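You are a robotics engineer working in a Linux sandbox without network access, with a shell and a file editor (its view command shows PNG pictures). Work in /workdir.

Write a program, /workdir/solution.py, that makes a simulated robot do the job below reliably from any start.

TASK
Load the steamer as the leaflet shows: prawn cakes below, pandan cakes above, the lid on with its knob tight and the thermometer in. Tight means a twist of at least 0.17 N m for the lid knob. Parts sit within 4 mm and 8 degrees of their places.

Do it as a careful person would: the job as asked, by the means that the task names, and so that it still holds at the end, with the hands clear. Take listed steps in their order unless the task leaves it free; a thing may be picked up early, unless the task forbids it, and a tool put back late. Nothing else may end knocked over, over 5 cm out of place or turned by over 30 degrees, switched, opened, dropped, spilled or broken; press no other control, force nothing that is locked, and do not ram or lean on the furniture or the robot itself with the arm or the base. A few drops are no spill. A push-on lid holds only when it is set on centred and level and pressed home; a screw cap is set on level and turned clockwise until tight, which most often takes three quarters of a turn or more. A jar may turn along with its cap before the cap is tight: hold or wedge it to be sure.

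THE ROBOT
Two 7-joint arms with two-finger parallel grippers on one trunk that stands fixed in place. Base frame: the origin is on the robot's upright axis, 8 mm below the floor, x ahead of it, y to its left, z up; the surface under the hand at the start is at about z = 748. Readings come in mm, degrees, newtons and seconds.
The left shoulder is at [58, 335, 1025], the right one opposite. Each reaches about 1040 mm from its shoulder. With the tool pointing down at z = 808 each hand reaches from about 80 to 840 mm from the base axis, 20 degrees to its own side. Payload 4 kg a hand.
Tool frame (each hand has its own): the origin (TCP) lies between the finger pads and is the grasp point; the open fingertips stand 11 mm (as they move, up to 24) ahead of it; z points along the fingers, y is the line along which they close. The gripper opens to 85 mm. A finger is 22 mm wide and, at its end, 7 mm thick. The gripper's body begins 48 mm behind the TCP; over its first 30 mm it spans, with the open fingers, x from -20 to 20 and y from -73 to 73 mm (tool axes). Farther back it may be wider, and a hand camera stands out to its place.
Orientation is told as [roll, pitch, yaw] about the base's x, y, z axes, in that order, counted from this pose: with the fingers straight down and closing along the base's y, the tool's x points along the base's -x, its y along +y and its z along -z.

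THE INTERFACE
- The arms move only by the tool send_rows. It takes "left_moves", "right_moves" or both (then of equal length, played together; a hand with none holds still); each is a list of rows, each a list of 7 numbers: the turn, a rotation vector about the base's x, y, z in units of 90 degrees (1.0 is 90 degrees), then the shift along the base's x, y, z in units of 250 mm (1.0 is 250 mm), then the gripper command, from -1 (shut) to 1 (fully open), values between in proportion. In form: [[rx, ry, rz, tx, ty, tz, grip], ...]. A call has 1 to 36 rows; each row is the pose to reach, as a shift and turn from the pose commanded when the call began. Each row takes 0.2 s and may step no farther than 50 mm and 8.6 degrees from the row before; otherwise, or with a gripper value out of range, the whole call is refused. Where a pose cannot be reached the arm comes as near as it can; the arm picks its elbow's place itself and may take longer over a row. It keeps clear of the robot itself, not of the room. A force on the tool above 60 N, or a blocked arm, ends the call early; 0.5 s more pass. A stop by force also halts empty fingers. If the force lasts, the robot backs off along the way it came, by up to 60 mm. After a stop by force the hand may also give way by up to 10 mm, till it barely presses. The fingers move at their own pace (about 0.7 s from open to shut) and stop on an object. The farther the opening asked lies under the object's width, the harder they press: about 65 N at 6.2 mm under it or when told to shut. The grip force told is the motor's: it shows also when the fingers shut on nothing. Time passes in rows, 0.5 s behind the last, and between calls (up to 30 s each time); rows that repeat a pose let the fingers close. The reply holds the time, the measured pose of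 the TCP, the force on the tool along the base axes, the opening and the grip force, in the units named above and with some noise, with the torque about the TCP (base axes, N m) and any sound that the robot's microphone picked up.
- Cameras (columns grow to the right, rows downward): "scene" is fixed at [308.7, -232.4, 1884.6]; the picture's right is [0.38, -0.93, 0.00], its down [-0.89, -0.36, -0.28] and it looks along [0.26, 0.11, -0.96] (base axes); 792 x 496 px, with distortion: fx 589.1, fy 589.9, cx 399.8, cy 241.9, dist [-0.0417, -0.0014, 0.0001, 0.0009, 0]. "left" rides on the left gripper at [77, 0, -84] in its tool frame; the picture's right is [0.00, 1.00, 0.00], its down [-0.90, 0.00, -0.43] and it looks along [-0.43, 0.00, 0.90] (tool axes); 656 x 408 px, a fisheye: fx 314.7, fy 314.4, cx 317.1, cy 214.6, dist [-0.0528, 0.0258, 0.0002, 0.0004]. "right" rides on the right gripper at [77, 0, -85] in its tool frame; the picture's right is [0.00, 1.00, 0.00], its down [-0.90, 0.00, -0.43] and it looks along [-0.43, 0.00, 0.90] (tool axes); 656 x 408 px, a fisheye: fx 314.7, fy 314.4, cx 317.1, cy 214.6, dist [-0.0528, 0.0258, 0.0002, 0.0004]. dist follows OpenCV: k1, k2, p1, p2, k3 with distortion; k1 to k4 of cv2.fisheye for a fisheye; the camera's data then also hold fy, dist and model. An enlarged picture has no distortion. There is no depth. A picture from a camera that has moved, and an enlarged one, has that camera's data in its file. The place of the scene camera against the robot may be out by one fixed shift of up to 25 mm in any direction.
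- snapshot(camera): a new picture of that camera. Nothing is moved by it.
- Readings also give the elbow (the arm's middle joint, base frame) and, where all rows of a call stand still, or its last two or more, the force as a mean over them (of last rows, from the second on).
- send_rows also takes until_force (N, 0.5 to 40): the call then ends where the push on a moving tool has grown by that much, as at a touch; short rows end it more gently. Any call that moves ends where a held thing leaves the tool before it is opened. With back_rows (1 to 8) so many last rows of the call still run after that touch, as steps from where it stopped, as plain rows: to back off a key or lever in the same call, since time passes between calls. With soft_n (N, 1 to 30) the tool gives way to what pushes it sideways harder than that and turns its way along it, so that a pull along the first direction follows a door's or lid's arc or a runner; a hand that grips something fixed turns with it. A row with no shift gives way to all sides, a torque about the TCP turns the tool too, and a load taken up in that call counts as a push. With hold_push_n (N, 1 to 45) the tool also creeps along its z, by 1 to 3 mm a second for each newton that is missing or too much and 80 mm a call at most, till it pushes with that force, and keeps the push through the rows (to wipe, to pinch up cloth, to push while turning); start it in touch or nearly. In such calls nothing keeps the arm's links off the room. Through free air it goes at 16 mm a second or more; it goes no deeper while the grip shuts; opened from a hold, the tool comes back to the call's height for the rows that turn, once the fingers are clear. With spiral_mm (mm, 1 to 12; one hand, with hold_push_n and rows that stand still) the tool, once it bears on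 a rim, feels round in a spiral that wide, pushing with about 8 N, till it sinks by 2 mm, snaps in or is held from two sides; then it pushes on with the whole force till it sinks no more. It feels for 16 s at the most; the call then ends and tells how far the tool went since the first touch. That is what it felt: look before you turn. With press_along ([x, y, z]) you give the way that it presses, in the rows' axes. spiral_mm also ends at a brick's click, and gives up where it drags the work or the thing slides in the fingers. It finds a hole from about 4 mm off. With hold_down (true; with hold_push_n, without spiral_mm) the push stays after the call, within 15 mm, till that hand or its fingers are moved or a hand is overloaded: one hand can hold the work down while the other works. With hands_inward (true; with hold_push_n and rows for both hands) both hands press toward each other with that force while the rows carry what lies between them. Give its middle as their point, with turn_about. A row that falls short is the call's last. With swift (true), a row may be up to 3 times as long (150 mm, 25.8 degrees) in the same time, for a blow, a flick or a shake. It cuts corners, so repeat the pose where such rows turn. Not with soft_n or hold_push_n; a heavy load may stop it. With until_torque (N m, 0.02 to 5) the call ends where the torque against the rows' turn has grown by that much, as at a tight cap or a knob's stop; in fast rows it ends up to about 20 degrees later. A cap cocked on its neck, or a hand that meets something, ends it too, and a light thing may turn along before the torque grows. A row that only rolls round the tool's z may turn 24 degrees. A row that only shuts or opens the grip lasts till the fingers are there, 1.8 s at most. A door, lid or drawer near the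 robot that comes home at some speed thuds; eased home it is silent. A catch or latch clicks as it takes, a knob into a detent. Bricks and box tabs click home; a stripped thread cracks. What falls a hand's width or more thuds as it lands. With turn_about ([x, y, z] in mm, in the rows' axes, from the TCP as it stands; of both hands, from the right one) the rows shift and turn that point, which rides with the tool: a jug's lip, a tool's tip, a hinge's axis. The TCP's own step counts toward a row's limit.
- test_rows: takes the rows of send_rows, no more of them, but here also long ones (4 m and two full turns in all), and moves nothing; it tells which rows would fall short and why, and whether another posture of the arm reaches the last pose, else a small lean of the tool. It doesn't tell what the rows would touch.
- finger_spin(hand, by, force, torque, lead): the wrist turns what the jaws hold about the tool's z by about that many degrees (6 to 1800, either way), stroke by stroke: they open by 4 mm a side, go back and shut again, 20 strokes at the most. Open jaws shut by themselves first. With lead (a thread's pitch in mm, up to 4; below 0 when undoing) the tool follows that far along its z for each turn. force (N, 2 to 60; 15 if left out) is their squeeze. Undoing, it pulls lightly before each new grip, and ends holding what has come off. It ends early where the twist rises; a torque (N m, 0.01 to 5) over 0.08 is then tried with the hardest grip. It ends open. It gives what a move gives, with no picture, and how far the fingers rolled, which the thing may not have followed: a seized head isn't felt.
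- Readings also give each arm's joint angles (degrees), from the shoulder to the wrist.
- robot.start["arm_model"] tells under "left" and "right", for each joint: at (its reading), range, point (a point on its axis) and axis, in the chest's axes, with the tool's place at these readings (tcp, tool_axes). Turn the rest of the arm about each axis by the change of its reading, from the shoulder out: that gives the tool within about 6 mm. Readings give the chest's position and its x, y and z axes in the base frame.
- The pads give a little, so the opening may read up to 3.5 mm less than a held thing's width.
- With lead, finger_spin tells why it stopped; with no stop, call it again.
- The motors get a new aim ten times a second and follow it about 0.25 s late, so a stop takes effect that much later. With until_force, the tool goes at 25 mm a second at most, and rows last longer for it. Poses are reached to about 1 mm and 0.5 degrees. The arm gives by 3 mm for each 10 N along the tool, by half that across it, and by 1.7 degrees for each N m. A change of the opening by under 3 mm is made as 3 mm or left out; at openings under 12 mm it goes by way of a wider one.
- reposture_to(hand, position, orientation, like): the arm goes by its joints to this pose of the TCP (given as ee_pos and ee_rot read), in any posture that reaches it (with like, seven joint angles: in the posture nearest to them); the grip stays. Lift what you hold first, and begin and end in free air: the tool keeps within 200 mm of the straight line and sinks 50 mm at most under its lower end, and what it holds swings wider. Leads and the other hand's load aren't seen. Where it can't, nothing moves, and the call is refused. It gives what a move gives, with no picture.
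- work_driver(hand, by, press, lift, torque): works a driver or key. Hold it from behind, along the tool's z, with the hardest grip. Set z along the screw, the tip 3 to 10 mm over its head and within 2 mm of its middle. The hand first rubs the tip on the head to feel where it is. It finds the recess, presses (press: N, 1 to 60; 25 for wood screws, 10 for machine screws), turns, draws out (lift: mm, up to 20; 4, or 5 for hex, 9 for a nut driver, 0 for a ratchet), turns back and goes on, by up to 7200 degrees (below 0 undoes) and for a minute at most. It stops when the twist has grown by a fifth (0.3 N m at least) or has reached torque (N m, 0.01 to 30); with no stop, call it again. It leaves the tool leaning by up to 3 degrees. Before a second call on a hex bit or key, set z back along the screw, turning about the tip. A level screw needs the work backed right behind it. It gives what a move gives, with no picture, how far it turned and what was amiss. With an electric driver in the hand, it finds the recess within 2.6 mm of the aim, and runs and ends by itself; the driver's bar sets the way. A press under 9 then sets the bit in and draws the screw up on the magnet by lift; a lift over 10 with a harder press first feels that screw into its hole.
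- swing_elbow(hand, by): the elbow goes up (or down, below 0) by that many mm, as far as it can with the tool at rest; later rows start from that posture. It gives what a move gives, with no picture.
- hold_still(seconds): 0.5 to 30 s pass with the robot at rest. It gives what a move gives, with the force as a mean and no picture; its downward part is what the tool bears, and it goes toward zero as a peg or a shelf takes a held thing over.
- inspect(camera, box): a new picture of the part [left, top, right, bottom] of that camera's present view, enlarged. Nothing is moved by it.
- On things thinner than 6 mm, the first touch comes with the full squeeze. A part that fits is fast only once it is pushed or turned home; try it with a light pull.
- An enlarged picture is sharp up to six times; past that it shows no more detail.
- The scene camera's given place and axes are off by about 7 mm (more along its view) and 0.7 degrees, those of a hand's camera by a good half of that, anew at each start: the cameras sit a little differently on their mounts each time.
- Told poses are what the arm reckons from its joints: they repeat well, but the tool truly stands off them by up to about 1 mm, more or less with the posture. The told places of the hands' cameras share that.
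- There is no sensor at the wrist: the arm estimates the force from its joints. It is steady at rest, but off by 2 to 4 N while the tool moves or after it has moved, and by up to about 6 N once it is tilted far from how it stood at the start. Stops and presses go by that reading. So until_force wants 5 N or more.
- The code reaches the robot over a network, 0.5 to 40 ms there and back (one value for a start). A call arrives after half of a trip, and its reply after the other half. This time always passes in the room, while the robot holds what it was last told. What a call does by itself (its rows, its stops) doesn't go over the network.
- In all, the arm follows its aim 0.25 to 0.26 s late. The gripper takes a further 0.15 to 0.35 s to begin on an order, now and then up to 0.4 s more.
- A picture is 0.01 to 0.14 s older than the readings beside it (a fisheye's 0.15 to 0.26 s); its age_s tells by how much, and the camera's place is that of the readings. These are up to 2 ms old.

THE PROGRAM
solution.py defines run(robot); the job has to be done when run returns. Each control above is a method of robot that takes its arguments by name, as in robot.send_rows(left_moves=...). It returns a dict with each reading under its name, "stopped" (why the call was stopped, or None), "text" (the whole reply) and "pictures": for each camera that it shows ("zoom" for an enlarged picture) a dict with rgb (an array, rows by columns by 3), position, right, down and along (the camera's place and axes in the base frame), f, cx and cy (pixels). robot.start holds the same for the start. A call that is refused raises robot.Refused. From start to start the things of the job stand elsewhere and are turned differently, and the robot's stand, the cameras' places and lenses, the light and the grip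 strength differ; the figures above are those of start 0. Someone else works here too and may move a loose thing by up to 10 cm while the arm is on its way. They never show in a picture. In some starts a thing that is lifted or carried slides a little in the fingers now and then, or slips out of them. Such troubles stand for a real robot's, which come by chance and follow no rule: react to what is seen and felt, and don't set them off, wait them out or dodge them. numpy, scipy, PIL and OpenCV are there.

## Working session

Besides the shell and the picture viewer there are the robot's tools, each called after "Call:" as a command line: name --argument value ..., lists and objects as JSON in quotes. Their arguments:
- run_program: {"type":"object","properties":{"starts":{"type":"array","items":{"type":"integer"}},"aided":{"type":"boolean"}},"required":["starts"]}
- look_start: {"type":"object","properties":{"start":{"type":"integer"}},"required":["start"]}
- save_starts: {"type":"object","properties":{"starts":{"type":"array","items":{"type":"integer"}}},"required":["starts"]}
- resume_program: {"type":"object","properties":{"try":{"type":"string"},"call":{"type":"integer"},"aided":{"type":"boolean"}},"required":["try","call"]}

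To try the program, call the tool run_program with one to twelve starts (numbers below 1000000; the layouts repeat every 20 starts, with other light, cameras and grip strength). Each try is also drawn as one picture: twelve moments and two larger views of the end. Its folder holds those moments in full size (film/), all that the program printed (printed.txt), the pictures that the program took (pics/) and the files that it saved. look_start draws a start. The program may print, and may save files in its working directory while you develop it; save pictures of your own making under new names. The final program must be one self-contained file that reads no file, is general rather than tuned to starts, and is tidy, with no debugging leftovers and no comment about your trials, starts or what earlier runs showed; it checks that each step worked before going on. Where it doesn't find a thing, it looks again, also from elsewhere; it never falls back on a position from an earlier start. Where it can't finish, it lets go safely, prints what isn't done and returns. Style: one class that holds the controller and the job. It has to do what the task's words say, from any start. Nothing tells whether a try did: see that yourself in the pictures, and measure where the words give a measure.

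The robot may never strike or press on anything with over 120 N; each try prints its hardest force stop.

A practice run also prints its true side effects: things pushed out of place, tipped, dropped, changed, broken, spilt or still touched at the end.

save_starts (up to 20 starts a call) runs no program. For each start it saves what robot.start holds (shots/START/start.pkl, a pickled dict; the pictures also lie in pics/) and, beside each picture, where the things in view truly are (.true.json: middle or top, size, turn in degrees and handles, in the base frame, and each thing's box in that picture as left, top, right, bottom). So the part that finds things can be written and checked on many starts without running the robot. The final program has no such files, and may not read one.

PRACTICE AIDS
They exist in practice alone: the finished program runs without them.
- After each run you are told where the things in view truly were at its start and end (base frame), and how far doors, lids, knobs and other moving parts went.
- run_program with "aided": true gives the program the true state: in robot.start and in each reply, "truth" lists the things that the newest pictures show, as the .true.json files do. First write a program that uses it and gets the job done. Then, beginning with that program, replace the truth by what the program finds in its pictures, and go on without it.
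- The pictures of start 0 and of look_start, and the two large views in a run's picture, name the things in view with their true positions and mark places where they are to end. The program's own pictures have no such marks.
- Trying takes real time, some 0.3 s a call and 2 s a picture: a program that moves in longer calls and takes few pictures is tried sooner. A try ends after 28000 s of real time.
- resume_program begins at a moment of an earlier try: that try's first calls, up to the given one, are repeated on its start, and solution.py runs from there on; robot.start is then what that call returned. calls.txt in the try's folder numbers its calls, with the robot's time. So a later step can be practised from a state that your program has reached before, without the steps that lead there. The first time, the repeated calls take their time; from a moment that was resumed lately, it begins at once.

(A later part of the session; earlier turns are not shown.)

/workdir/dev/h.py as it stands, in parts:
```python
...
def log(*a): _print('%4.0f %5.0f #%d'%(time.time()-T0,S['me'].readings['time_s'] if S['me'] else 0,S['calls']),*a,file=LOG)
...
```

Call:
run_program --starts '[0,1,4,14]' --aided true

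```text
start 0: the program ran to its end; ended at 278 s after 174 calls; force stops 0; side effects: none; picture: runs/019_start0/film.png
truly, at the start (base frame, mm): steamer pot middle [639.0, -21.0, 786.0], turned -94.0 degrees; steamer tier middle [719.0, 184.0, 771.0], turned -94.0 degrees; prawn rice cake middle [496.0, 289.0, 761.0], turned -134.0 degrees; prawn rice cake middle [708.0, 337.0, 761.0], turned -176.0 degrees; prawn rice cake middle [522.0, 420.0, 761.0], turned -156.0 degrees; prawn rice cake middle [577.0, 265.0, 761.0], turned -107.0 degrees; prawn rice cake middle [611.0, 401.0, 761.0], turned 155.0 degrees; steamer tier middle [696.0, -263.0, 771.0], turned -105.0 degrees; pandan rice cake middle [461.0, 48.0, 761.0], turned 47.0 degrees; pandan rice cake middle [538.0, 166.0, 761.0], turned -63.0 degrees; pandan rice cake middle [459.0, 141.0, 761.0], turned 2.0 degrees; pandan rice cake middle [453.0, -232.0, 761.0], turned -107.0 degrees; pandan rice cake middle [536.0, -274.0, 761.0], turned 101.0 degrees; steamer lid middle [522.0, -504.0, 774.0], turned 101.0 degrees; thermometer middle [791.0, -480.0, 769.0], turned -79.0 degrees; lid knob middle [748.0, -431.0, 760.0], turned 15.0 degrees
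truly, at the end (base frame, mm): steamer pot middle [639.0, -21.0, 786.0], turned -94.0 degrees; steamer tier middle [638.0, -20.0, 839.0], turned -93.0 degrees; prawn rice cake middle [585.0, -15.0, 836.0], turned -102.0 degrees; prawn rice cake middle [678.0, -53.0, 836.0], turned 145.0 degrees; prawn rice cake middle [621.0, -69.0, 838.0], turned 163.0 degrees; prawn rice cake middle [625.0, 33.0, 836.0], turned -170.0 degrees; prawn rice cake middle [684.0, 10.0, 836.0], turned 56.0 degrees; steamer tier middle [696.0, -263.0, 771.0], turned -105.0 degrees; pandan rice cake middle [461.0, 48.0, 761.0], turned 47.0 degrees; pandan rice cake middle [538.0, 166.0, 761.0], turned -63.0 degrees; pandan rice cake middle [459.0, 141.0, 761.0], turned 2.0 degrees; pandan rice cake middle [453.0, -232.0, 761.0], turned -107.0 degrees; pandan rice cake middle [536.0, -274.0, 761.0], turned 101.0 degrees; steamer lid middle [522.0, -504.0, 774.0], turned 101.0 degrees; thermometer middle [791.0, -480.0, 769.0], turned -79.0 degrees; lid knob middle [748.0, -431.0, 760.0], turned 15.0 degrees
Setback: the prawn cake 10 does not sit in its hole
Setback: the prawn cake 10 does not sit in its hole
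The steamer is loaded.

start 1: the program ran to its end; ended at 378 s after 249 calls; force stops 0; side effects: none; picture: runs/019_start1/film.png
truly, at the start (base frame, mm): steamer pot middle [549.0, -92.0, 773.0], turned -89.0 degrees; steamer tier middle [674.0, 254.0, 758.0], turned 50.0 degrees; prawn rice cake middle [484.0, 353.0, 748.0], turned -116.0 degrees; prawn rice cake middle [392.0, 282.0, 748.0], turned -96.0 degrees; prawn rice cake middle [490.0, 262.0, 748.0], turned 2.0 degrees; prawn rice cake middle [392.0, 137.0, 748.0], turned -18.0 degrees; prawn rice cake middle [437.0, 47.0, 748.0], turned -89.0 degrees; steamer tier middle [625.0, -300.0, 758.0], turned -90.0 degrees; pandan rice cake middle [606.0, 52.0, 748.0], turned 8.0 degrees; pandan rice cake middle [491.0, 129.0, 748.0], turned 152.0 degrees; pandan rice cake middle [399.0, 402.0, 748.0], turned -51.0 degrees; pandan rice cake middle [463.0, -315.0, 748.0], turned 131.0 degrees; pandan rice cake middle [375.0, -288.0, 748.0], turned 145.0 degrees; steamer lid middle [468.0, -559.0, 761.0], turned 179.0 degrees; thermometer middle [652.0, -676.0, 756.0], turned 143.0 degrees; lid knob middle [741.0, -448.0, 747.0], turned -52.0 degrees
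truly, at the end (base frame, mm): steamer pot middle [549.0, -94.0, 773.0], turned -90.0 degrees; steamer tier middle [548.0, -94.0, 826.0], turned 54.0 degrees; prawn rice cake middle [532.0, -143.0, 826.0], turned -9.0 degrees; prawn rice cake middle [593.0, -64.0, 823.0], turned -49.0 degrees; prawn rice cake middle [494.0, -94.0, 823.0], turned 4.0 degrees; prawn rice cake middle [532.0, -45.0, 823.0], turned -54.0 degrees; prawn rice cake middle [592.0, -125.0, 823.0], turned -83.0 degrees; steamer tier middle [625.0, -300.0, 758.0], turned -90.0 degrees; pandan rice cake middle [606.0, 52.0, 748.0], turned 8.0 degrees; pandan rice cake middle [491.0, 129.0, 748.0], turned 152.0 degrees; pandan rice cake middle [399.0, 402.0, 748.0], turned -51.0 degrees; pandan rice cake middle [463.0, -315.0, 748.0], turned 131.0 degrees; pandan rice cake middle [375.0, -288.0, 748.0], turned 145.0 degrees; steamer lid middle [468.0, -559.0, 761.0], turned 179.0 degrees; thermometer middle [652.0, -676.0, 756.0], turned 143.0 degrees; lid knob middle [741.0, -448.0, 747.0], turned -52.0 degrees
Setback: the lower tier is not where it was
Setback: the prawn cake 8 does not sit in its hole
Setback: the fingers did not close on the prawn cake 8
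Setback: the fingers did not close on the prawn cake 8
Setback: the fingers did not close on the prawn cake 8
Setback: the prawn cake 8 does not sit in its hole
Setback: the prawn cake 8 does not sit in its hole
The steamer is loaded.

start 4: the program ran to its end; ended at 669 s after 460 calls; force stops 0; side effects: none; picture: runs/019_start4/film.png
truly, at the start (base frame, mm): steamer pot middle [565.0, -29.0, 774.0], turned -85.0 degrees; steamer tier middle [619.0, 203.0, 759.0], turned -89.0 degrees; prawn rice cake middle [545.0, 348.0, 749.0], turned 143.0 degrees; prawn rice cake middle [389.0, 277.0, 749.0], turned 83.0 degrees; prawn rice cake middle [431.0, 384.0, 749.0], turned 76.0 degrees; prawn rice cake middle [462.0, 304.0, 749.0], turned -83.0 degrees; prawn rice cake middle [662.0, 376.0, 749.0], turned 111.0 degrees; steamer tier middle [626.0, -254.0, 759.0], turned -87.0 degrees; pandan rice cake middle [392.0, 143.0, 749.0], turned -56.0 degrees; pandan rice cake middle [379.0, 11.0, 749.0], turned 103.0 degrees; pandan rice cake middle [460.0, 223.0, 749.0], turned -88.0 degrees; pandan rice cake middle [384.0, -138.0, 749.0], turned 106.0 degrees; pandan rice cake middle [405.0, -233.0, 749.0], turned -103.0 degrees; steamer lid middle [485.0, -501.0, 762.0], turned 176.0 degrees; thermometer middle [496.0, -205.0, 757.0], turned -65.0 degrees; lid knob middle [643.0, -396.0, 748.0], turned -69.0 degrees
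truly, at the end (base frame, mm): steamer pot middle [564.0, -28.0, 774.0], turned -85.0 degrees; steamer tier middle [564.0, -29.0, 827.0], turned -89.0 degrees; prawn rice cake middle [550.0, -78.0, 824.0], turned 49.0 degrees; prawn rice cake middle [609.0, -60.0, 825.0], turned -108.0 degrees; prawn rice cake middle [431.0, 384.0, 749.0], turned 76.0 degrees; prawn rice cake middle [607.0, 5.0, 827.0], turned 158.0 degrees; prawn rice cake middle [662.0, 376.0, 749.0], turned 111.0 degrees; steamer tier middle [626.0, -254.0, 759.0], turned -87.0 degrees; pandan rice cake middle [392.0, 143.0, 749.0], turned -56.0 degrees; pandan rice cake middle [379.0, 11.0, 749.0], turned 103.0 degrees; pandan rice cake middle [460.0, 223.0, 749.0], turned -88.0 degrees; pandan rice cake middle [384.0, -138.0, 749.0], turned 106.0 degrees; pandan rice cake middle [405.0, -233.0, 749.0], turned -103.0 degrees; steamer lid middle [485.0, -501.0, 762.0], turned 176.0 degrees; thermometer middle [496.0, -205.0, 757.0], turned -65.0 degrees; lid knob middle [643.0, -396.0, 748.0], turned -69.0 degrees
Setback: the upper tier is nowhere to be seen
Setback: the prawn cake 6 does not sit in its hole
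Setback: the prawn cake 6 does not sit in its hole
Setback: the fingers did not close on the prawn cake 6
Setback: the prawn cake 6 does not sit in its hole
Setback: the prawn cake 6 does not sit in its hole
Setback: the prawn cake 5 does not sit in its hole
Setback: the prawn cake 5 does not sit in its hole
Setback: the prawn cake 5 does not sit in its hole
Setback: the prawn cake 5 does not sit in its hole
Setback: the prawn cake 5 does not sit in its hole
Setback: the prawn cake 5 does not sit in its hole
Setback: the prawn cake 5 does not sit in its hole
Setback: the prawn cake 10 does not sit in its hole
Not done: the prawn cakes

start 14: the program ran to its end; ended at 355 s after 156 calls; force stops 0; side effects: none; picture: runs/019_start14/film.png
truly, at the start (base frame, mm): steamer pot middle [575.0, 102.0, 769.0], turned -84.0 degrees; steamer tier middle [619.0, 325.0, 754.0], turned 92.0 degrees; prawn rice cake middle [368.0, 564.0, 744.0], turned 77.0 degrees; prawn rice cake middle [373.0, 384.0, 744.0], turned -93.0 degrees; prawn rice cake middle [587.0, 483.0, 744.0], turned 110.0 degrees; prawn rice cake middle [455.0, 404.0, 744.0], turned -68.0 degrees; prawn rice cake middle [474.0, 524.0, 744.0], turned -81.0 degrees; steamer tier middle [645.0, -107.0, 754.0], turned -85.0 degrees; pandan rice cake middle [448.0, 257.0, 744.0], turned -81.0 degrees; pandan rice cake middle [358.0, 175.0, 744.0], turned 127.0 degrees; pandan rice cake middle [471.0, 332.0, 744.0], turned -85.0 degrees; pandan rice cake middle [453.0, -81.0, 744.0], turned -87.0 degrees; pandan rice cake middle [421.0, -175.0, 744.0], turned -4.0 degrees; steamer lid middle [506.0, -341.0, 757.0], turned 12.0 degrees; thermometer middle [503.0, -186.0, 741.0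], turned 153.0 degrees; lid knob middle [801.0, -309.0, 743.0], turned 111.0 degrees
truly, at the end (base frame, mm): steamer pot middle [575.0, 102.0, 769.0], turned -84.0 degrees; steamer tier middle [619.0, 325.0, 754.0], turned 92.0 degrees; prawn rice cake middle [368.0, 564.0, 744.0], turned 77.0 degrees; prawn rice cake middle [373.0, 384.0, 744.0], turned -93.0 degrees; prawn rice cake middle [587.0, 483.0, 744.0], turned 110.0 degrees; prawn rice cake middle [455.0, 404.0, 744.0], turned -68.0 degrees; prawn rice cake middle [474.0, 524.0, 744.0], turned -81.0 degrees; steamer tier middle [645.0, -107.0, 754.0], turned -85.0 degrees; pandan rice cake middle [448.0, 257.0, 744.0], turned -81.0 degrees; pandan rice cake middle [358.0, 175.0, 744.0], turned 127.0 degrees; pandan rice cake middle [471.0, 332.0, 744.0], turned -85.0 degrees; pandan rice cake middle [453.0, -81.0, 744.0], turned -87.0 degrees; pandan rice cake middle [421.0, -175.0, 744.0], turned -4.0 degrees; steamer lid middle [506.0, -341.0, 757.0], turned 12.0 degrees; thermometer middle [503.0, -186.0, 741.0], turned 153.0 degrees; lid knob middle [801.0, -309.0, 743.0], turned 111.0 degrees
Setback: the lower tier is nowhere to be seen
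Setback: the lower tier is nowhere to be seen
Setback: the lower tier is nowhere to be seen
Setback: the lower tier is nowhere to be seen
Not done: measuring the left camera, measuring the right camera, surveying the table, the lower tier, the prawn cakes
```

```bash
cd /workdir && cut -c1-230 runs/019_start0/log.txt | sed -n '1,400p' | grep -v "^.\{12,18\} PIC" | awk 'NR>=1' | head -150
```

```text
   0     0 #0 STEP 0 view_tier
   3     6 #2 r travel<park [ 519.9 -410.   984.9] h0 l0 e [-0.1  0.  -0.1] 0.2 F [-0.2  1.1  1.5] M-0.09 o 85.1 0.0 j [-9 24  2 87 -1 69 11]  
   6    12 #3 l travel<look_down [ 638.6  217.  1027.6] h-12 l15 e [0.5 0.7 0.2] 0.2 F [ 0.3 -0.1 -0.8] M-0.06 o 85.1 0.0 j [ 7 29 -7 74  4 63 -2]  
   7    12 #4     locate examine steamer tier [726.5 183.2 745. ] yaw 50.0 tilt 0.0 score 0.86 ERR [ 7.5 -0.8 -3. ] yaw 0.0 ttilt 0
   7    12 #4     locate examine steamer tier [639.8 -32.1 745. ] yaw 1.8 tilt 0.0 score 0.18 ERR [ -79.2 -216.1   -3. ] yaw 23.8 ttilt 0
   7    12 #4     locate examine steamer tier [ 703.7 -269.   745. ] yaw 38.5 tilt 0.0 score 0.61 ERR [ 7.7 -6.  -3. ] yaw -0.5 ttilt 0
   8    14 #5 l travel<look_down [695.6 190.8 919.4] h-13 l25 e [0.4 0.5 0.1] 0.2 F [ 0.1  0.1 -0.9] M-0.22 o 85.1 0.0 j [ 8 37 -6 84  6 34 -4]  
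   9    14 #6     locate look_closely steamer tier [723.9 183.3 748.4] yaw 50.1 tilt 0.4 score 0.92 ERR [ 4.8 -0.7  0.4] yaw 0.1 ttilt 0
  10    16 #7 l travel<look_down [693.7 190.9 978. ] h-13 l25 e [ 0.4  0.7 -0.3] 0.2 F [ 0.2 -0.4 -0.8] M-0.17 o 85.1 0.1 j [ 8 33 -7 80  5 42 -3]  
  11    16 #8     fit view_tier steamer tier [724.6 182.8 749.4] yaw 50.1 tilt 0.3 score 0.97 ERR [ 5.5 -1.1  1.4] yaw 0.1 ttilt 0
  13    20 #9 l travel<look_down [699.6 137.  870.6] h62 l35 e [ 0.4  0.5 -0.3] 0.3 F [ 0.1 -0.4 -2.8] M-0.04 o 85.1 0.1 j [ 43  62  31  52   9  70 -93]  
  14    20 #10     fit view_tier steamer tier [720.6 187.7 749.2] yaw 50.1 tilt 1.9 score 0.81 ERR [2.4 3.8 1.2] yaw 0.1 ttilt 0
  15    22 #11 l travel<look_down [726.1 187.2 863.6] h62 l5 e [0.2 0.3 0.3] 0.3 F [-0.7 -0.2 -1.7] M-0.04 o 85.1 0.0 j [ 19  60  15  42  -8  77 -72]  
  16    22 #12     fit view_tier steamer tier [721.7 187.9 747. ] yaw 50.1 tilt 0.5 score 0.97 ERR [ 2.6  3.7 -1. ] yaw 0.1 ttilt 0
  18    27 #13 l travel<look_down [724.4 170.4 862.3] h-88 l0 e [-0.   0.5 -0.2] 0.2 F [-0.9  0.7 -1.4] M-0.08 o 85.1 0.0 j [ 10  63 -13  36  12  81  70]  
  19    27 #14     fit view_tier steamer tier [719.5 178.9 747.1] yaw 50.2 tilt 0.3 score 0.98 ERR [ 0.5 -4.9 -0.9] yaw 0.2 ttilt 0
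  19    27 #14 STEP 1 view_tier
  21    31 #15 l travel<park [520.1 250.6 985.3] h0 l0 e [0.1 0.1 0.3] 0.4 F [-0.9  0.1 -1. ] M-0.11 o 85.1 0.1 j [12 24  4 87 -2 69 -8]  
  22    33 #16 r travel<look_down [ 609.3 -245.2 1027. ] h9 l25 e [-0.2 -0.2  0.7] 0.1 F [0.8 1.4 1.1] M-0.11 o 85.1 0.1 j [ 6 19 -4 93  1 43  0]  
  23    33 #17     locate examine steamer tier [ 698.8 -260.7  745. ] yaw 38.4 tilt 0.0 score 0.79 ERR [ 2.8  2.3 -3. ] yaw -0.6 ttilt 0
  23    33 #17     locate examine steamer tier [645.6 -47.2 745. ] yaw -5.3 tilt 0.0 score 0.14 ERR [-50.4 215.8  -3. ] yaw 27.7 ttilt 0
  23    33 #17     locate examine steamer tier [ 908.7 -273.4  745. ] yaw 65.0 tilt 0.0 score 0.19 ERR [212.7 -10.4  -3. ] yaw 26.0 ttilt 0
  24    36 #18 r travel<look_down [ 666.4 -264.5  919. ] h7 l25 e [-0.6 -0.1 -0.3] 0.3 F [0.  1.2 0.3] M-0.18 o 85.1 0.0 j [ 5 32 -2 93  2 30 -1]  
  25    36 #19     locate look_closely steamer tier [ 697.2 -261.4  749.4] yaw 38.5 tilt 0.8 score 0.95 ERR [1.  1.3 1.4] yaw -0.5 ttilt 0
  26    38 #20 r travel<look_down [ 665.9 -264.7  983.1] h7 l25 e [-0.1  0.3  0.3] 0.3 F [ 0.1  1.4 -0.3] M-0.20 o 85.1 0.0 j [ 5 28 -2 88  1 40  0]  
  27    38 #21     fit view_tier steamer tier [ 697.4 -261.1  749.7] yaw 38.5 tilt 0.6 score 0.97 ERR [1.3 1.7 1.7] yaw -0.5 ttilt 0
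  29    42 #22 r travel<look_down [ 677.7 -212.7  875.5] h-68 l35 e [-0.1 -0.4  0.2] 0.3 F [1.2 1.3 1.8] M-0.27 o 85.1 0.0 j [ 43  57  36  64   6  64 -92]  
  30    42 #23     fit view_tier steamer tier [ 697.8 -263.3  750.4] yaw 38.6 tilt 0.5 score 0.96 ERR [ 1.6 -0.4  2.4] yaw -0.4 ttilt 0
  31    44 #24 r travel<look_down [ 698.8 -265.2  867.9] h-68 l5 e [0.1 0.1 0.2] 0.2 F [1.1 0.5 0.7] M0.05 o 85.1 0.0 j [ 16  54  19  56 -11  70 -69]  
  32    44 #25     fit view_tier steamer tier [ 697.7 -263.9  749.6] yaw 38.5 tilt 0.5 score 0.96 ERR [ 1.6 -0.7  1.6] yaw -0.5 ttilt 0
  34    49 #26 r travel<look_down [ 698.7 -248.3  866.7] h82 l0 e [-0.5 -0.2 -0.3] 0.1 F [1.1 0.8 0.3] M-0.11 o 85.1 0.2 j [  1  56 -16  52  14  74  67]  
  35    49 #27     fit view_tier steamer tier [ 695.  -261.2  749.4] yaw 38.5 tilt 0.4 score 0.97 ERR [-1.   1.6  1.4] yaw -0.5 ttilt 0
  35    49 #27 STEP 2 survey
  37    54 #28 r travel<look_down [ 615.2 -222.1 1029.9] h-36 l25 e [ 0.3 -0.1  0.5] 0.2 F [ 0.8  0.7 -0.4] M-0.10 o 85.1 0.0 j [ 35  26  20  82  13  59 -59]  
  38    54 #29     locate examine steamer pot [640.9 -23.3 748.1] yaw 89.4 tilt 0.0 score 0.84 ERR [ 1.9 -2.3  0.1] yaw 3.4 ttilt 0
  40    57 #30 r travel<look_down [612.3 -38.2 937.8] h28 l25 e [-0.4  0.2  0.4] 0.3 F [0.4 1.  1.2] M-0.04 o 85.1 0.0 j [23 33 -7 88  7 34 -5]  
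  41    57 #31     locate look_closely steamer pot [639.5 -24.7 749.3] yaw 86.8 tilt 6.0 score 0.81 ERR [0.9 0.3 1.1] yaw 0.8 ttilt 0
  43    61 #32 r travel<look_down [ 614.8 -222.2 1029.5] h-36 l25 e [-0.1 -0.2  0.1] 0.3 F [1.2 1.5 0.8] M0.01 o 85.1 0.1 j [ 35  26  20  82  13  59 -59]  
  45    64 #34 r travel<look_down [ 690.3 -511.7 1029.5] h-16 l25 e [ 0.  -0.   0.1] 0.2 F [0.3 2.3 0.7] M-0.15 o 85.1 0.0 j [-12  31   7  72  -5  52   4]  
  47    67 #36 r travel<look_down [ 521.9 -525.4 1023.4] h-22 l5 e [-0.3  0.1  0.4] 0.1 F [0.  1.7 0.8] M-0.09 o 85.1 0.2 j [-17  24   9  81  -4  71   4]  
  50    70 #38 r travel<look_down [ 503.9 -200.3 1022.8] h17 l5 e [-0.4  0.3 -0.2] 0.3 F [0.6 1.2 0.4] M-0.36 o 85.1 0.2 j [11 19 -7 88  2 68 -1]  
  52    73 #40 r travel<park [ 520.1 -435.   988.1] h-0 l0 e [ 0.1 -0.3 -0. ] 0.1 F [1.4 0.5 1.3] M-0.12 o 85.1 0.1 j [-11  25   3  85  -1  70  14]  
  53    75 #41 l travel<look_down [ 638.2  216.3 1030.1] h-12 l15 e [ 0.1 -0.  -0.4] 0.3 F [ 0.4 -0.8 -0.8] M-0.08 o 85.1 0.1 j [11 29  1 73 -1 63  1]  
  55    77 #43 l travel<look_down [ 480.3  226.8 1023.4] h-53 l5 e [0.  0.6 0.4] 0.2 F [ 0.3  0.1 -1.2] M-0.09 o 85.1 0.1 j [  4  16 -10  92  -1  68  40]  
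  57    80 #45 l travel<look_down [ 463.3   42.2 1030.3] h-79 l15 e [-0.1  0.3 -0.2] 0.2 F [ 0.   0.9 -0.8] M0.02 o 85.1 0.1 j [ 14  21 -21  87  -4  63  48]  
  63    80 #46 table 748.1036624774345 {'left': array([-0.5,  3.7,  0.6, -0.3,  0.2, -0.2]), 'right': array([ 0.5, -0.2,  1.8, -0.3,  0.2, -0.1])} clutter 1078
  63    80 #46     lower tier [723.9 183.3 748.1] 0.92
  63    80 #46     upper tier [ 697.2 -261.4  748.1] 0.95
  63    80 #46     pot [639.5 -24.7 749.3] 0.81
  63    80 #46     leaflet 0 [ 847.4 -145.4  749.3] 0.36
  63    80 #46     pandan cake 1 [ 537.6 -271.5  748.1] 0.90
  63    80 #46     pandan cake 2 [538.1 164.3 748.1] 0.86
  63    80 #46     pandan cake 3 [459.3 139.9 748.1] 0.87
  63    80 #46     pandan cake 4 [463.4  48.8 748.1] 0.81
  63    80 #46     pandan cake 5 [ 455.  -231.6  748.1] 0.88
  63    80 #46     prawn cake 6 [578.8 266.9 748.1] 0.87
  63    80 #46     prawn cake 7 [498.4 285.9 748.1] 0.84
  63    80 #46     prawn cake 8 [708.7 338.1 748.1] 0.95
  63    80 #46     prawn cake 9 [611.1 402.4 748.1] 0.94
  63    80 #46 STEP 3 stack
  66    87 #47 l travel<look_down [612.6  -7.4 937.6] h-32 l25 e [0.4 0.4 0.2] 0.4 F [0.4 0.1 0.3] M-0.20 o 85.1 0.0 j [30 35 -2 84  1 36  0]  
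  67    87 #48     locate look_closely steamer pot [639.7 -21.1 748.6] yaw 86.5 tilt 1.0 score 0.92 ERR [0.8 0.5 0.6] yaw 0.5 ttilt 0
  68    90 #49 l travel<look_down [692.8 190.6 922.4] h-13 l25 e [ 0.1  0.2 -0. ] 0.3 F [ 0.3  0.8 -1. ] M-0.22 o 85.1 0.1 j [13 36  2 85 -2 34  3]  
  69    90 #50     locate look_closely steamer tier [719.6 183.5 748.4] yaw 50.3 tilt 0.2 score 0.94 ERR [ 0.6 -0.5  0.4] yaw 0.3 ttilt 0
  71    93 #51 l travel<grasp [739.2 276.2 843.5] h-12 l0 e [ 0.   0.8 -0.2] 0.2 F [ 0.3  0.2 -1.8] M-0.04 o 24.9 0.1 j [ 5 63  2 39 -2 78  9]  
  72    93 #52     fit grasp steamer tier [720.6 183.6 748.1] yaw 50.3 tilt 0.0 score 0.94 ERR [ 1.6 -0.4  0.1] yaw 0.3 ttilt 0
  73    95 #53 l move<grasp [739.8 276.  825.6] h-12 l0 e [-0.4  0.4 -0.1] 0.2 F [-0.9  0.2 -0.3] M-0.09 o 24.9 0.0 j [ 5 64  2 41 -2 76  9]  
  73    96 #54 l move<grasp [739.9 275.9 795.5] h-12 l0 e [-0.3  0.3 -0.2] 0.2 F [ 0.7 -0.1 -0.4] M0.14 o 24.9 0.1 j [ 5 65  2 42 -2 72  9]  
  74    98 #55 l move<set_opening [739.9 276.2 795.4] h-12 l0 e [-0.3  0.6 -0.3] 0.4 F [ 0.6 -0.4 -1.4] M0.11 o 3.3 60.3 j [ 5 65  2 42 -2 72  9]  
  76    99 #56 l move<grasp [740.3 276.3 819.5] h-12 l0 e [ 0.1  0.7 -0.2] 0.2 F [-0.1 -0.1 -5.2] M-0.04 o 3.3 60.9 j [ 5 64  2 41 -2 75  9]  
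  78   102 #57 l travel<carry [658.6  71.7 888.9] h-12 l0 e [ 0.   0.1 -0.5] 0.2 F [-0.4  1.1 -4.9] M-0.11 o 3.3 61.0 j [ 24  55   2  47  -2  78 -10]  
  79   102 #58     fit regard steamer tier [640.8 -18.8 841.7] yaw 51.1 tilt 0.7 score 0.88 ERR [ 1.9 -0.1  1.7] yaw 0.1 ttilt 1
  80   103 #59 l move<seat [658.5  70.1 874.1] h-13 l1 e [ 0.3  0.3 -0.2] 0.2 F [ 0.1  0.  -4.2] M-0.01 o 3.3 60.5 j [24 55  2 49 -2 75 -9]  
  82   105 #60 l move<seat [658.3  70.3 863.3] h-13 l1 e [0.1 0.5 3. ] 0.3 F [-1.   0.8 -2.8] M-0.04 o 3.3 61.0 j [24 56  2 50 -2 74 -9] stopped in row 6 (left hand): the force on the tool changed by as much as was asked; the comm
  83   106 #61 l move<set_opening [658.4  70.1 863.4] h-13 l1 e [ 0.1 -0.2  0.1] 0.4 F [-0.1  0.4 -0.6] M-0.09 o 20.0 0.2 j [24 56  2 51 -2 73 -9]  
  84   107 #62 l move<release [658.1  70.  899.2] h-13 l1 e [-0.2 -0.3 -0.1] 0.4 F [ 0.7  0.7 -0.2] M-0.09 o 20.0 0.0 j [ 24  54   2  47  -2  78 -10]  
  85   110 #63 l travel<look_down [611.7  -4.3 990.8] h-31 l25 e [-0.7 -0.5  0.4] 0.3 F [ 0.9  0.2 -0.1] M-0.23 o 85.1 0.0 j [29 32 -3 79  2 44 -1]  
  86   110 #64     locate look_closely steamer tier [638.8 -20.8 816.1] yaw 50.7 tilt 0.1 score 0.89 ERR [0.7 0.2 0.1] yaw 0.7 ttilt 0
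  86   110 #64 STEP 4 fill
  87   113 #65 l travel<look_down [ 602.8  245.8 1029.9] h-57 l25 e [-0.2  0.   0.5] 0.3 F [ 0.6  0.7 -0.9] M-0.18 o 85.1 0.0 j [-17  26 -21  83 -14  59  62]  
  90   116 #67 l travel<look_down [ 506.4  270.3 1023.7] h-8 l5 e [-0.1 -0.1  0.7] 0.6 F [-0.3  0.3 -1.3] M0.01 o 85.1 0.1 j [ 4 17 -5 91  1 67  0]  
  95   120 #69 l travel<grasp [695.9 337.9 831.8] h-0 l12 e [-0.1 -0.2 -0.4] 0.1 F [ 0.1  0.1 -0.4] M-0.08 o 62.5 0.1 j [-1 48 -1 76  1 44  0]  
  96   120 #70     fit grasp cake [708.8 337.6 748.1] yaw -0.4 tilt 0.0 score 0.86 ERR [0.8 0.6 0.1] yaw 0.0 ttilt 0
  97   121 #71 l move<grasp [699.7 337.7 814.8] h-0 l12 e [-0.1  0.1  0.2] 0.1 F [-0.1  0.  -0.8] M-0.04 o 62.5 0.0 j [-1 49 -1 76  1 43  0]  
  98   123 #72 l move<grasp [705.9 337.3 785.7] h-0 l12 e [-0.2 -0.3  0.4] 0.1 F [ 0.  -1.7  0. ] M0.07 o 62.5 0.1 j [-1 52 -1 76  1 40  0]  
  99   124 #73 l move<set_opening [705.9 337.2 785.6] h-0 l12 e [-0.2 -0.4  0.3] 0.2 F [-0.1 -1.7 -0.1] M0.07 o 47.5 17.4 j [-1 52 -1 76  1 40  0]  
 100   126 #74 l move<grasp [706.1 337.6 809.8] h-0 l12 e [ 0.  -0.   0.5] 0.1 F [ 0.   0.6 -1.5] M-0.04 o 47.5 16.9 j [-1 50 -1 75  1 43  0]  
 103   129 #75 l travel<load_cake [677.7 -52.9 914.5] h-39 l12 e [ 0.  -0.2 -0.3] 0.4 F [-0.2 -0.5 -1.1] M-0.21 o 47.5 17.5 j [28 57 -9 41  6 70  6]  
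 104   129 #76     fit regard cake [682.6 -55.9 878.1] yaw -39.7 tilt 5.8 score 0.80 ERR [ 1.6 -1.1  1. ] yaw 0.0 ttilt 0
 104   129 #76     fit steady_top steamer tier [638.6 -20.8 816.1] yaw 50.7 tilt 0.0 score 0.35 ERR [0.6 0.2 0.1] yaw 0.7 ttilt 0
 106   132 #77 l move<seat [677.1 -54.  874.3] h-39 l7 e [-0.5 -0.4 -0.1] 0.1 F [ 0.2  0.5 -1.9] M-0.14 o 47.5 17.5 j [29 64 -8 30  6 79  6]  
 108   134 #78 l move<seat [677.5 -54.1 862.2] h-39 l7 e [-0.1 -0.5  3.8] 0.5 F [-0.3  1.1  0.5] M-0.10 o 47.5 17.5 j [29 64 -8 33  6 76  6] stopped in row 7 (left hand): the force on the tool changed by as much as was asked; the 
 109   135 #79 l move<set_opening [677.5 -54.1 862.2] h-39 l7 e [0. 0. 0.] 0.0 F [-0.3  1.   0.5] M-0.10 o 53.7 0.1 j [29 64 -8 33  6 76  6]  
 110   136 #80 l move<release [677.4 -53.9 898.6] h-39 l7 e [-0.1  0.2  0.4] 0.0 F [ 0.1  0.7 -1.3] M-0.12 o 53.7 0.1 j [30 64 -8 28  6 82  6]  
 111   136 #81     fit steady_top steamer tier [637.7 -20.5 816.1] yaw 50.7 tilt 0.0 score 0.60 ERR [-0.3 -0.5  0.1] yaw 0.7 ttilt 0
 111   136 #81     fit load_cake cake [677.6 -53.6 823. ] yaw 0.0 tilt 0.2 score 0.80 ERR [0.5 0.4 0. ] yaw 0.0 ttilt 0
 113   140 #82 l travel<grasp [577.9 266.3 831.9] h-12 l0 e [-0.3  0.5  0.2] 0.1 F [ 0.4  0.1 -1.2] M-0.07 o 61.6 0.1 j [ 5 42 -3 88  2 51  3]  
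 114   140 #83     fit grasp cake [577.9 265.  748.1] yaw -0.3 tilt 0.0 score 0.86 ERR [ 0.9 -0.   0.1] yaw 0.0 ttilt 0
 114   142 #84 l move<grasp [577.9 265.6 813.6] h-12 l0 e [-0.   0.6 -0.1] 0.2 F [ 0.2  0.7 -1.2] M0.08 o 61.6 0.1 j [ 5 43 -3 88  3 48  3]  
 115   143 #85 l move<grasp [578.  265.5 783.4] h-12 l0 e [ 0.1  0.5 -0.3] 0.1 F [ 0.5  0.6 -0.9] M-0.01 o 61.6 0.0 j [ 5 46 -3 90  3 45  3]  
 116   144 #86 l move<set_opening [578.1 265.4 784.4] h-12 l0 e [0.2 0.4 0.7] 0.2 F [-0.7  0.3  0.5] M-0.08 o 47.5 18.4 j [ 5 46 -3 90  3 45  3]  
 117   146 #87 l move<grasp [577.8 265.5 807.5] h-12 l0 e [-0.1  0.5 -0.2] 0.1 F [ 0.  -0.1 -2.5] M-0.10 o 47.5 17.7 j [ 5 44 -3 89  3 48  3]  
 119   149 #88 l travel<load_cake [625.1  30.9 912.9] h-75 l0 e [-0.2  0.5 -0.3] 0.5 F [-0.6  0.6 -2.2] M0.06 o 47.5 18.0 j [ 22  54 -17  48  14  80  41]  
 120   149 #89     fit regard cake [625.5  31.5 877.2] yaw -63.4 tilt 0.5 score 0.85 ERR [ 0.5 -0.6  0.2] yaw 0.0 ttilt 0
 120   149 #89     fit steady_top steamer tier [638.6 -20.4 816.1] yaw 50.7 tilt 0.0 score 0.73 ERR [ 0.6 -0.4  0.1] yaw 0.7 ttilt 0
 122   151 #90 l move<seat [625.1  30.8 873.8] h-75 l0 e [0.4 0.2 0.5] 0.5 F [ 0.6  0.2 -2.3] M-0.08 o 47.5 17.7 j [ 22  55 -17  52  14  75  40]  
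 124   153 #91 l move<seat [624.8  31.  859.3] h-75 l0 e [0.1 0.4 2. ] 0.5 F [-0.9  0.2  3.5] M-0.03 o 47.5 18.3 j [ 21  56 -17  54  15  73  40]  
 125   154 #92 l move<set_opening [624.8  31.1 859.3] h-75 l0 e [0.1 0.5 2. ] 0.4 F [ 0.  -0.4  0. ] M-0.02 o 53.7 0.2 j [ 21  56 -17  54  15  73  40]  
 126   156 #93 l move<release [625.2  31.1 893.2] h-75 l0 e [ 0.5  0.5 -0.1] 0.3 F [-1.3 -0.5 -1.4] M-0.06 o 53.7 0.0 j [ 21  54 -17  50  14  78  41]  
 127   156 #94     fit steady_top steamer tier [638.5 -20.3 816.1] yaw 50.7 tilt 0.0 score 0.77 ERR [ 0.5 -0.3  0.1] yaw 0.7 ttilt 0
 127   156 #94     fit load_cake cake [625.6  31.6 823.9] yaw -0.0 tilt 0.4 score 0.89 ERR [ 0.7 -0.3  0.9] yaw 0.0 ttilt 0
 129   159 #95 l travel<grasp [497.6 289.2 832.1] h-36 l0 e [-0.2  0.   0.4] 0.3 F [-0.3  0.6 -0.9] M-0.03 o 62.7 0.0 j [ -1  34  -9 104   7  42  24]  
 129   159 #96     fit grasp cake [497.  288.6 748.1] yaw -0.2 tilt 0.0 score 0.90 ERR [ 1.  -0.4  0.1] yaw 0.0 ttilt 0
 130   160 #97 l move<grasp [497.4 288.7 813. ] h-36 l0 e [ 0.4  0.1 -0.7] 0.5 F [-0.1  0.4 -0.4] M0.02 o 62.7 0.0 j [  0  36  -8 106   8  40  24]  
 131   162 #98 l move<grasp [496.9 289.  783.4] h-36 l0 e [-0.1  0.4 -0.3] 0.5 F [-1.2  0.6 -1.3] M-0.01 o 62.7 0.0 j [  0  39  -7 107   8  35  23]  
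 132   164 #99 l move<set_opening [496.8 289.  783.4] h-36 l0 e [-0.2  0.4 -0.3] 0.5 F [-1.3  0.5 -1.2] M-0.01 o 47.3 18.4 j [  0  39  -7 107   8  35  23]  
 133   165 #100 l move<grasp [496.8 289.  808.1] h-36 l0 e [-0.2  0.4  0.4] 0.5 F [-0.2  0.  -3.1] M0.04 o 47.3 17.9 j [  0  36  -8 106   8  39  24]  
 136   169 #101 l travel<load_cake [586.  -17.3 912.8] h-3 l0 e [ 0.1  0.5 -0.4] 0.5 F [-0.3  0.6 -1.5] M-0.10 o 47.3 18.0 j [ 33  51   0  52  -1  78 -30]  
 137   169 #102     fit regard cake [587.4 -17.5 877.6] yaw 32.5 tilt 3.0 score 0.76 ERR [ 0.8 -0.2  0.6] yaw 0.0 ttilt 0
 137   169 #102     fit steady_top steamer tier [637.7 -19.7 816.1] yaw 50.7 tilt 0.0 score 0.78 ERR [-0.3  0.3  0.1] yaw 0.7 ttilt 0
 139   171 #103 l move<seat [585.1 -16.7 872.4] h-3 l3 e [ 0.   0.5 -0.4] 0.3 F [-0.9  0.  -1.8] M0.01 o 47.3 18.5 j [ 33  55   0  50  -1  78 -29]  
 141   173 #104 l move<seat [585.3 -16.8 859.4] h-3 l3 e [0.2 0.4 2.6] 0.1 F [-1.7  1.4  2.5] M-0.04 o 47.3 18.5 j [ 33  56   0  52  -1  76 -29]  
 142   174 #105 l move<set_opening [585.3 -16.8 859.4] h-3 l3 e [0.2 0.4 2.6] 0.2 F [-0.7  0.8 -0.6] M-0.05 o 54.3 0.2 j [ 33  56   0  51  -1  76 -29]  
 143   175 #106 l move<release [585.2 -16.7 892.6] h-3 l3 e [ 0.1  0.5 -0.2] 0.2 F [-1.4  0.5 -2.5] M0.00 o 54.3 0.0 j [ 33  54   0  48  -1  81 -29]  
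 144   175 #107     fit steady_top steamer tier [637.9 -19.7 816.1] yaw 50.7 tilt 0.0 score 0.78 ERR [0.9 0.3 0.1] yaw 0.7 ttilt 0
 144   175 #107     fit load_cake cake [585.4 -15.3 824.2] yaw -0.0 tilt 0.7 score 0.85 ERR [1.3 0.7 1.2] yaw 0.0 ttilt 0
 146   180 #108 l travel<grasp [526.3 407.8 831.6] h-72 l15 e [-0.2  0.6 -0.3] 0.1 F [-0.1 -0.3 -1.5] M0.09 o 62.5 0.1 j [-6 40 -9 95 25 54 55]  
 147   180 #109     fit grasp cake [523.2 421.4 748.1] yaw 0.1 tilt 0.0 score 0.83 ERR [1.2 1.4 0.1] yaw 0.0 ttilt 0
 147   181 #110 l move<grasp [526.7 411.8 814.1] h-72 l15 e [ 0.1  1.  -0.4] 0.1 F [-0.3  0.5 -2.2] M0.12 o 62.5 0.0 j [-6 42 -8 95 26 51 54]  
 148   183 #111 l move<grasp [524.1 418.7 785.6] h-72 l15 e [-0.1  0.5  0. ] 0.1 F [-0.1 -0.2 -1.3] M0.10 o 62.5 0.1 j [-6 44 -7 97 27 47 53]  
 149   184 #112 l move<set_opening [524.1 418.7 785.7] h-72 l15 e [-0.1  0.5  0.1] 0.1 F [-1.   0.3 -1. ] M0.05 o 47.5 16.7 j [-6 44 -7 97 27 47 53]  
 150   185 #113 l move<grasp [524.7 418.6 809.1] h-72 l15 e [ 0.5  0.4 -0.5] 0.1 F [-0.9 -0.5 -3.5] M-0.06 o 47.5 16.9 j [-7 42 -8 96 26 50 54]  
 153   189 #114 l travel<load_cake [681.2   5.9 914.5] h-147 l15 e [ 0.7 -0.1 -0.6] 0.4 F [ 0.9 -0.1 -2.9] M-0.02 o 47.5 16.9 j [ 26  59 -26  40  37  81 103]  
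 155   189 #115     fit regard cake [688.9   9.3 873. ] yaw -75.3 tilt 2.5 score 0.77 ERR [ 5.4  0.9 -4. ] yaw 0.0 ttilt 0
 155   189 #115     fit steady_top steamer tier [637.3 -21.  816.1] yaw 50.7 tilt 0.0 score 0.68 ERR [ 0.3 -1.   0.1] yaw 0.7 ttilt 0
 156   192 #116 l move<seat [676.1   6.4 879.2] h-148 l13 e [ 0.5  1.  -0.2] 0.7 F [ 0.   0.3 -2.1] M-0.10 o 47.5 16.8 j [ 25  60 -26  44  36  77 102]  
 159   193 #117 l move<seat [676.3   6.  866.3] h-148 l13 e [0.7 0.6 2.9] 0.6 F [0.1 0.4 2.2] M-0.18 o 47.5 17.0 j [ 25  61 -26  45  36  75 101]  
 160   194 #118 l move<set_opening [676.1   6.  862.9] h-148 l13 e [ 0.5  0.6 -0.5] 0.3 F [-0.5 -0.6 -1.3] M-0.17 o 54.3 0.0 j [ 25  61 -26  44  36  75 102]  
 160   196 #119 l move<release [676.    6.  899.2] h-148 l13 e [ 0.4  0.6 -0.2] 0.3 F [-0.7 -0.1 -1.4] M-0.18 o 54.3 0.1 j [ 25  60 -26  41  35  80 104]  
 161   196 #120     fit steady_top steamer tier [637.6 -21.2 816.1] yaw 50.7 tilt 0.0 score 0.71 ERR [ 0.6 -1.2  0.1] yaw 0.7 ttilt 0
 161   196 #120     fit load_cake cake [675.9   4.2 827.9] yaw -0.1 tilt 5.4 score 0.67 ERR [-3.9 -2.4  2.9] yaw 0.0 ttilt 15
 161   196 #120 TRACE ['fill', 'load_cake'] the prawn cake 10 does not sit in its hole
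 162   197 #121 l move<let_go [675.5   5.2 929.2] h-148 l13 e [-0.1 -0.2 -0.2] 0.3 F [ 0.2  0.7 -1.7] M-0.19 o 54.3 0.3 j [ 26  59 -26  37  35  84 105]  
 164   202 #122 l travel<look_down [611.7  -4.1 990.4] h-31 l25 e [ 0.2 -0.  -0. ] 0.2 F [ 0.4  0.8 -0.1] M-0.04 o 85.1 0.1 j [ 24  32 -12  79  10  45  -6]  
 165   202 #123     locate look_closely steamer tier [637.9 -21.  815.8] yaw 50.6 tilt 0.4 score 0.75 ERR [ 0.9 -0.8 -0.2] yaw 0.6 ttilt 0
 167   202 #124 PRINT Setback: the prawn cake 10 does not sit in its hole
 167   202 #124 TRACE ['persist', 'fill', 'load_cake'] the prawn cake 10 does not sit in its hole
 167   203 #125 l move<let_go [ 611.7   -3.2 1020.9] h-31 l25 e [0.2 0.9 0.5] 0.3 F [ 0.6 -0.7 -1. ] M-0.16 o 85.1 0.1 j [ 24  31 -12  75   9  50  -6]  
 167   203 #125 TRACE ['persist', 'fill', 'load_cake'] the prawn cake 10 does not sit in its hole
 168   204 #126 r move<let_go [ 519.5 -434.4 1018.8] h-0 l0 e [-0.5  0.3  0.7] 0.0 F [0.5 1.  0.4] M-0.06 o 85.1 0.1 j [-11  23   3  82  -1  75  14]  
```

```bash
cd /workdir && cat > dev/lg.sh <<'E'
#!/bin/bash
# lg.sh run pattern [width]
grep -E "$2" runs/$1/log.txt | sed -E 's/^ *[0-9]+ +[0-9]+ //; s/ +/ /g; s/\[ /[/g; s/ \]/]/g; s/steamer //; s/stopped in row ([0-9]+) \((left|right) hand\): the force on the tool changed.*/TOUCH/' | cut -c1-${3:-170}
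E
chmod +x dev/lg.sh; for s in 0 1 4; do echo == $s; dev/lg.sh 019_start$s "regard|fit load_cake" | sed -E 's/\[[^]]*\] yaw [-0-9.]+//' ; done | head -70; dev/lg.sh 019_start14 . | head -24
```

```text
== 0
#58 PIC 25 left regard
#58 fit regard tier  tilt 0.7 score 0.88 ERR [1.9 -0.1 1.7] yaw 0.1 ttilt 1
#76 PIC 30 left regard
#76 fit regard cake  tilt 5.8 score 0.80 ERR [1.6 -1.1 1.] yaw 0.0 ttilt 0
#81 fit load_cake cake  tilt 0.2 score 0.80 ERR [0.5 0.4 0.] yaw 0.0 ttilt 0
#89 PIC 33 left regard
#89 fit regard cake  tilt 0.5 score 0.85 ERR [0.5 -0.6 0.2] yaw 0.0 ttilt 0
#94 fit load_cake cake  tilt 0.4 score 0.89 ERR [0.7 -0.3 0.9] yaw 0.0 ttilt 0
#102 PIC 36 left regard
#102 fit regard cake  tilt 3.0 score 0.76 ERR [0.8 -0.2 0.6] yaw 0.0 ttilt 0
#107 fit load_cake cake  tilt 0.7 score 0.85 ERR [1.3 0.7 1.2] yaw 0.0 ttilt 0
#115 PIC 39 left regard
#115 fit regard cake  tilt 2.5 score 0.77 ERR [5.4 0.9 -4.] yaw 0.0 ttilt 0
#120 fit load_cake cake  tilt 5.4 score 0.67 ERR [-3.9 -2.4 2.9] yaw 0.0 ttilt 15
#135 PIC 44 right regard
#135 fit regard cake  tilt 19.4 score 0.71 ERR [-0.8 0.7 0.1] yaw 0.0 ttilt 15
#140 fit load_cake cake  tilt 20.4 score 0.82 ERR [-1.8 -2.7 0.4] yaw 0.0 ttilt 14
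#154 PIC 49 right regard
#154 fit regard cake  tilt 11.0 score 0.65 ERR [-2.4 -0.2 -0.4] yaw 0.0 ttilt 13
#159 fit load_cake cake  tilt 5.0 score 0.71 ERR [-3. 0.2 0.7] yaw 0.0 ttilt 19
#168 PIC 52 left regard
#168 fit regard cake  tilt 2.3 score 0.75 ERR [-0.8 -1.5 0.6] yaw 0.0 ttilt 0
#173 fit load_cake cake  tilt 0.2 score 0.89 ERR [-0.7 -0.9 0.2] yaw 0.0 ttilt 0
== 1
#81 PIC 35 left regard
#81 fit regard tier  tilt 1.1 score 0.87 ERR [0.2 0.4 1.1] yaw 0.1 ttilt 1
#95 PIC 38 left regard
#95 fit regard cake  tilt 2.1 score 0.70 ERR [-0.5 0.4 -2.6] yaw 0.0 ttilt 0
#100 fit load_cake cake  tilt 2.5 score 0.81 ERR [1. 0.1 0.8] yaw 0.0 ttilt 0
#108 PIC 41 left regard
#108 fit regard cake  tilt 2.5 score 0.70 ERR [-1.9 1.3 -1.6] yaw 0.0 ttilt 0
#113 fit load_cake cake  tilt 0.6 score 0.74 ERR [0.6 0.7 1.8] yaw 0.0 ttilt 0
#121 PIC 44 left regard
#121 fit regard cake  tilt 4.7 score 0.72 ERR [0.1 1.5 0.8] yaw 0.0 ttilt 0
#126 fit load_cake cake  tilt 0.5 score 0.70 ERR [-0.2 -0.4 0.9] yaw 0.0 ttilt 0
#134 PIC 47 left regard
#134 fit regard cake  tilt 0.4 score 0.74 ERR [-0. 1. 1.] yaw 0.0 ttilt 0
#139 fit load_cake cake  tilt 0.2 score 0.86 ERR [0.4 -0.4 2.] yaw 0.0 ttilt 0
#147 PIC 50 left regard
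#147 fit regard cake  tilt 2.0 score 0.76 ERR [-1.3 -3.5 -1.5] yaw 0.0 ttilt 0
#152 fit load_cake cake  tilt 3.7 score 0.52 ERR [3.2 6.7 -0.1] yaw 0.0 ttilt 29
#204 PIC 64 right regard
#204 fit regard cake  tilt 8.6 score 0.57 ERR [1.9 2.3 -1.7] yaw 0.0 ttilt 34
#209 fit load_cake cake  tilt 4.6 score 0.68 ERR [2.2 4.5 6.4] yaw 0.0 ttilt 17
#224 PIC 69 right regard
#224 fit regard cake  tilt 15.5 score 0.71 ERR [-1.5 -2.6 -1.9] yaw 0.0 ttilt 18
#229 fit load_cake cake  tilt 1.8 score 0.70 ERR [1.8 4.1 2.5] yaw 0.0 ttilt 17
#243 PIC 74 right regard
#243 fit regard cake  tilt 7.6 score 0.70 ERR [1.2 -1.6 -1.7] yaw 0.0 ttilt 17
#248 fit load_cake cake  tilt 2.7 score 0.62 ERR [1.1 -0.8 -0.9] yaw 0.0 ttilt 19
== 4
#117 PIC 53 left regard
#117 fit regard tier  tilt 0.6 score 0.87 ERR [-1.6 1.4 -1.5] yaw 0.1 ttilt 1
#131 PIC 56 left regard
#131 fit regard tier  tilt 0.5 score 0.88 ERR [-0.4 0.5 -1.8] yaw 0.7 ttilt 0
#145 PIC 59 left regard
#145 fit regard tier  tilt 0.6 score 0.89 ERR [-0.6 0.9 -1.1] yaw 0.7 ttilt 0
#159 PIC 62 left regard
#159 fit regard cake  tilt 2.9 score 0.74 ERR [1.4 3.3 -5.8] yaw 0.0 ttilt 0
#164 fit load_cake cake  tilt 4.0 score 0.85 ERR [1.8 1.7 -5.5] yaw 0.0 ttilt 0
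#179 PIC 67 right regard
#179 fit regard cake  tilt 6.6 score 0.73 ERR [-5.6 1.4 -7.5] yaw 0.0 ttilt 0
#184 fit load_cake cake  tilt 9.0 score 0.59 ERR [-1. 1. -6.6] yaw 0.0 ttilt 20
#211 PIC 75 left regard
#211 fit regard cake  tilt 4.8 score 0.73 ERR [0.9 0.5 -2.5] yaw 0.0 ttilt 0
#216 fit load_cake cake  tilt 5.0 score 0.79 ERR [2. 0.9 -2.4] yaw 0.0 ttilt 0
#231 PIC 80 right regard
#231 fit regard cake  tilt 3.3 score 0.72 ERR [-2.4 0.8 -4.9] yaw 0.0 ttilt 0
#236 fit load_cake cake  tilt 0.4 score 0.81 ERR [-1.2 0.2 -2.1] yaw 0.0 ttilt 0
#0 STEP 0 view_tier
#2 r travel<park [520.1 -410. 984.8] h0 l0 e [0.1 0. -0.2] 0.2 F [0.8 0.4 0.] M0.09 o 85.1 0.0 j [-1 25 14 87 -6 69 16] 
#3 l travel<look_down [638.2 216.3 1027.5] h-12 l15 e [0.1 -0. 0.1] 0.2 F [-0.5 0.4 -0.3] M-0.06 o 85.1 0.1 j [164 -34 135 75 28 66 -17] 
#4 PIC 1 left sweep
#4 locate examine tier [649.7 -96. 745.] yaw 58.6 tilt 0.0 score 0.64 ERR [4.7 11. 14.] yaw -0.4 ttilt 0
#4 locate examine tier [625.1 320.1 745.] yaw 19.9 tilt 0.0 score 0.62 ERR [6.1 -4.9 14.] yaw -0.1 ttilt 0
#4 locate examine tier [578.9 100.9 745.] yaw 33.1 tilt 0.0 score 0.21 ERR [-66.1 207.9 14.] yaw -25.9 ttilt 0
#5 l travel<look_down [594.7 270.1 911.5] h58 l35 e [-0.2 -0.7 0.] 0.0 F [-0.3 0. 1.] M0.13 o 85.1 0.1 j [172 -47 126 95 74 80 -128] 
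#6 PIC 2 left look_closely
#6 locate look_closely tier [620.9 323.4 742.2] yaw 19.2 tilt 4.7 score 0.35 ERR [1.5 0.3 11.1] yaw -0.8 ttilt 0
#7 l travel<look_down [480.4 225.8 1020.3] h-53 l5 e [0.1 -0.4 0.4] 0.2 F [0.4 0.6 -0.4] M-0.13 o 85.1 0.0 j [142 -52 78 95 52 92 -10] 
#8 PIC 3 left sweep
#8 locate examine tier [615.6 315.8 745.] yaw 20.1 tilt 0.0 score 0.58 ERR [-3.4 -9.2 14.] yaw 0.1 ttilt 0
#8 locate examine tier [576.7 100.1 745.] yaw 57.3 tilt 0.0 score 0.21 ERR [-68.3 207.1 14.] yaw -1.7 ttilt 0
#9 l travel<look_down [585. 266.8 911.5] h58 l35 e [0. 0.1 0.] 0.3 F [-0.5 0.7 -1.3] M-0.13 o 85.1 0.0 j [172 -46 127 96 73 79 -129] 
#10 PIC 4 left look_closely
#10 locate look_closely tier [618.7 323.5 742.3] yaw 21.0 tilt 1.6 score 0.27 ERR [-0.5 -0.9 11.3] yaw 1.0 ttilt 0
#11 l travel<look_down [463.8 41.5 1027.6] h-79 l15 e [0.4 -0.4 0.2] 0.2 F [-0.1 0.6 1.1] M-0.11 o 85.1 0.1 j [163 -57 76 89 57 87 0] 
#12 PIC 5 left sweep
#12 locate examine tier [638.4 -107.1 745.] yaw 58.7 tilt 0.0 score 0.61 ERR [-6.6 -0.1 14.] yaw -0.3 ttilt 0
#12 locate examine tier [576.8 97.2 745.] yaw 41.7 tilt 0.0 score 0.21 ERR [-68.2 204.2 14.] yaw -17.3 ttilt 0
#13 l travel<look_down [707.1 223.1 1019.5] h-84 l5 e [0.1 -0.1 -0.4] 0.2 F [-0.8 1. 0.8] M-0.02 o 85.1 0.0 j [173 -65 91 28 72 109 59] 
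#14 PIC 6 left sweep
#14 locate examine tier [623.3 315.5 745.] yaw 20.1 tilt 0.0 score 0.60 ERR [4.3 -9.5 14.] yaw 0.1 ttilt 0
```

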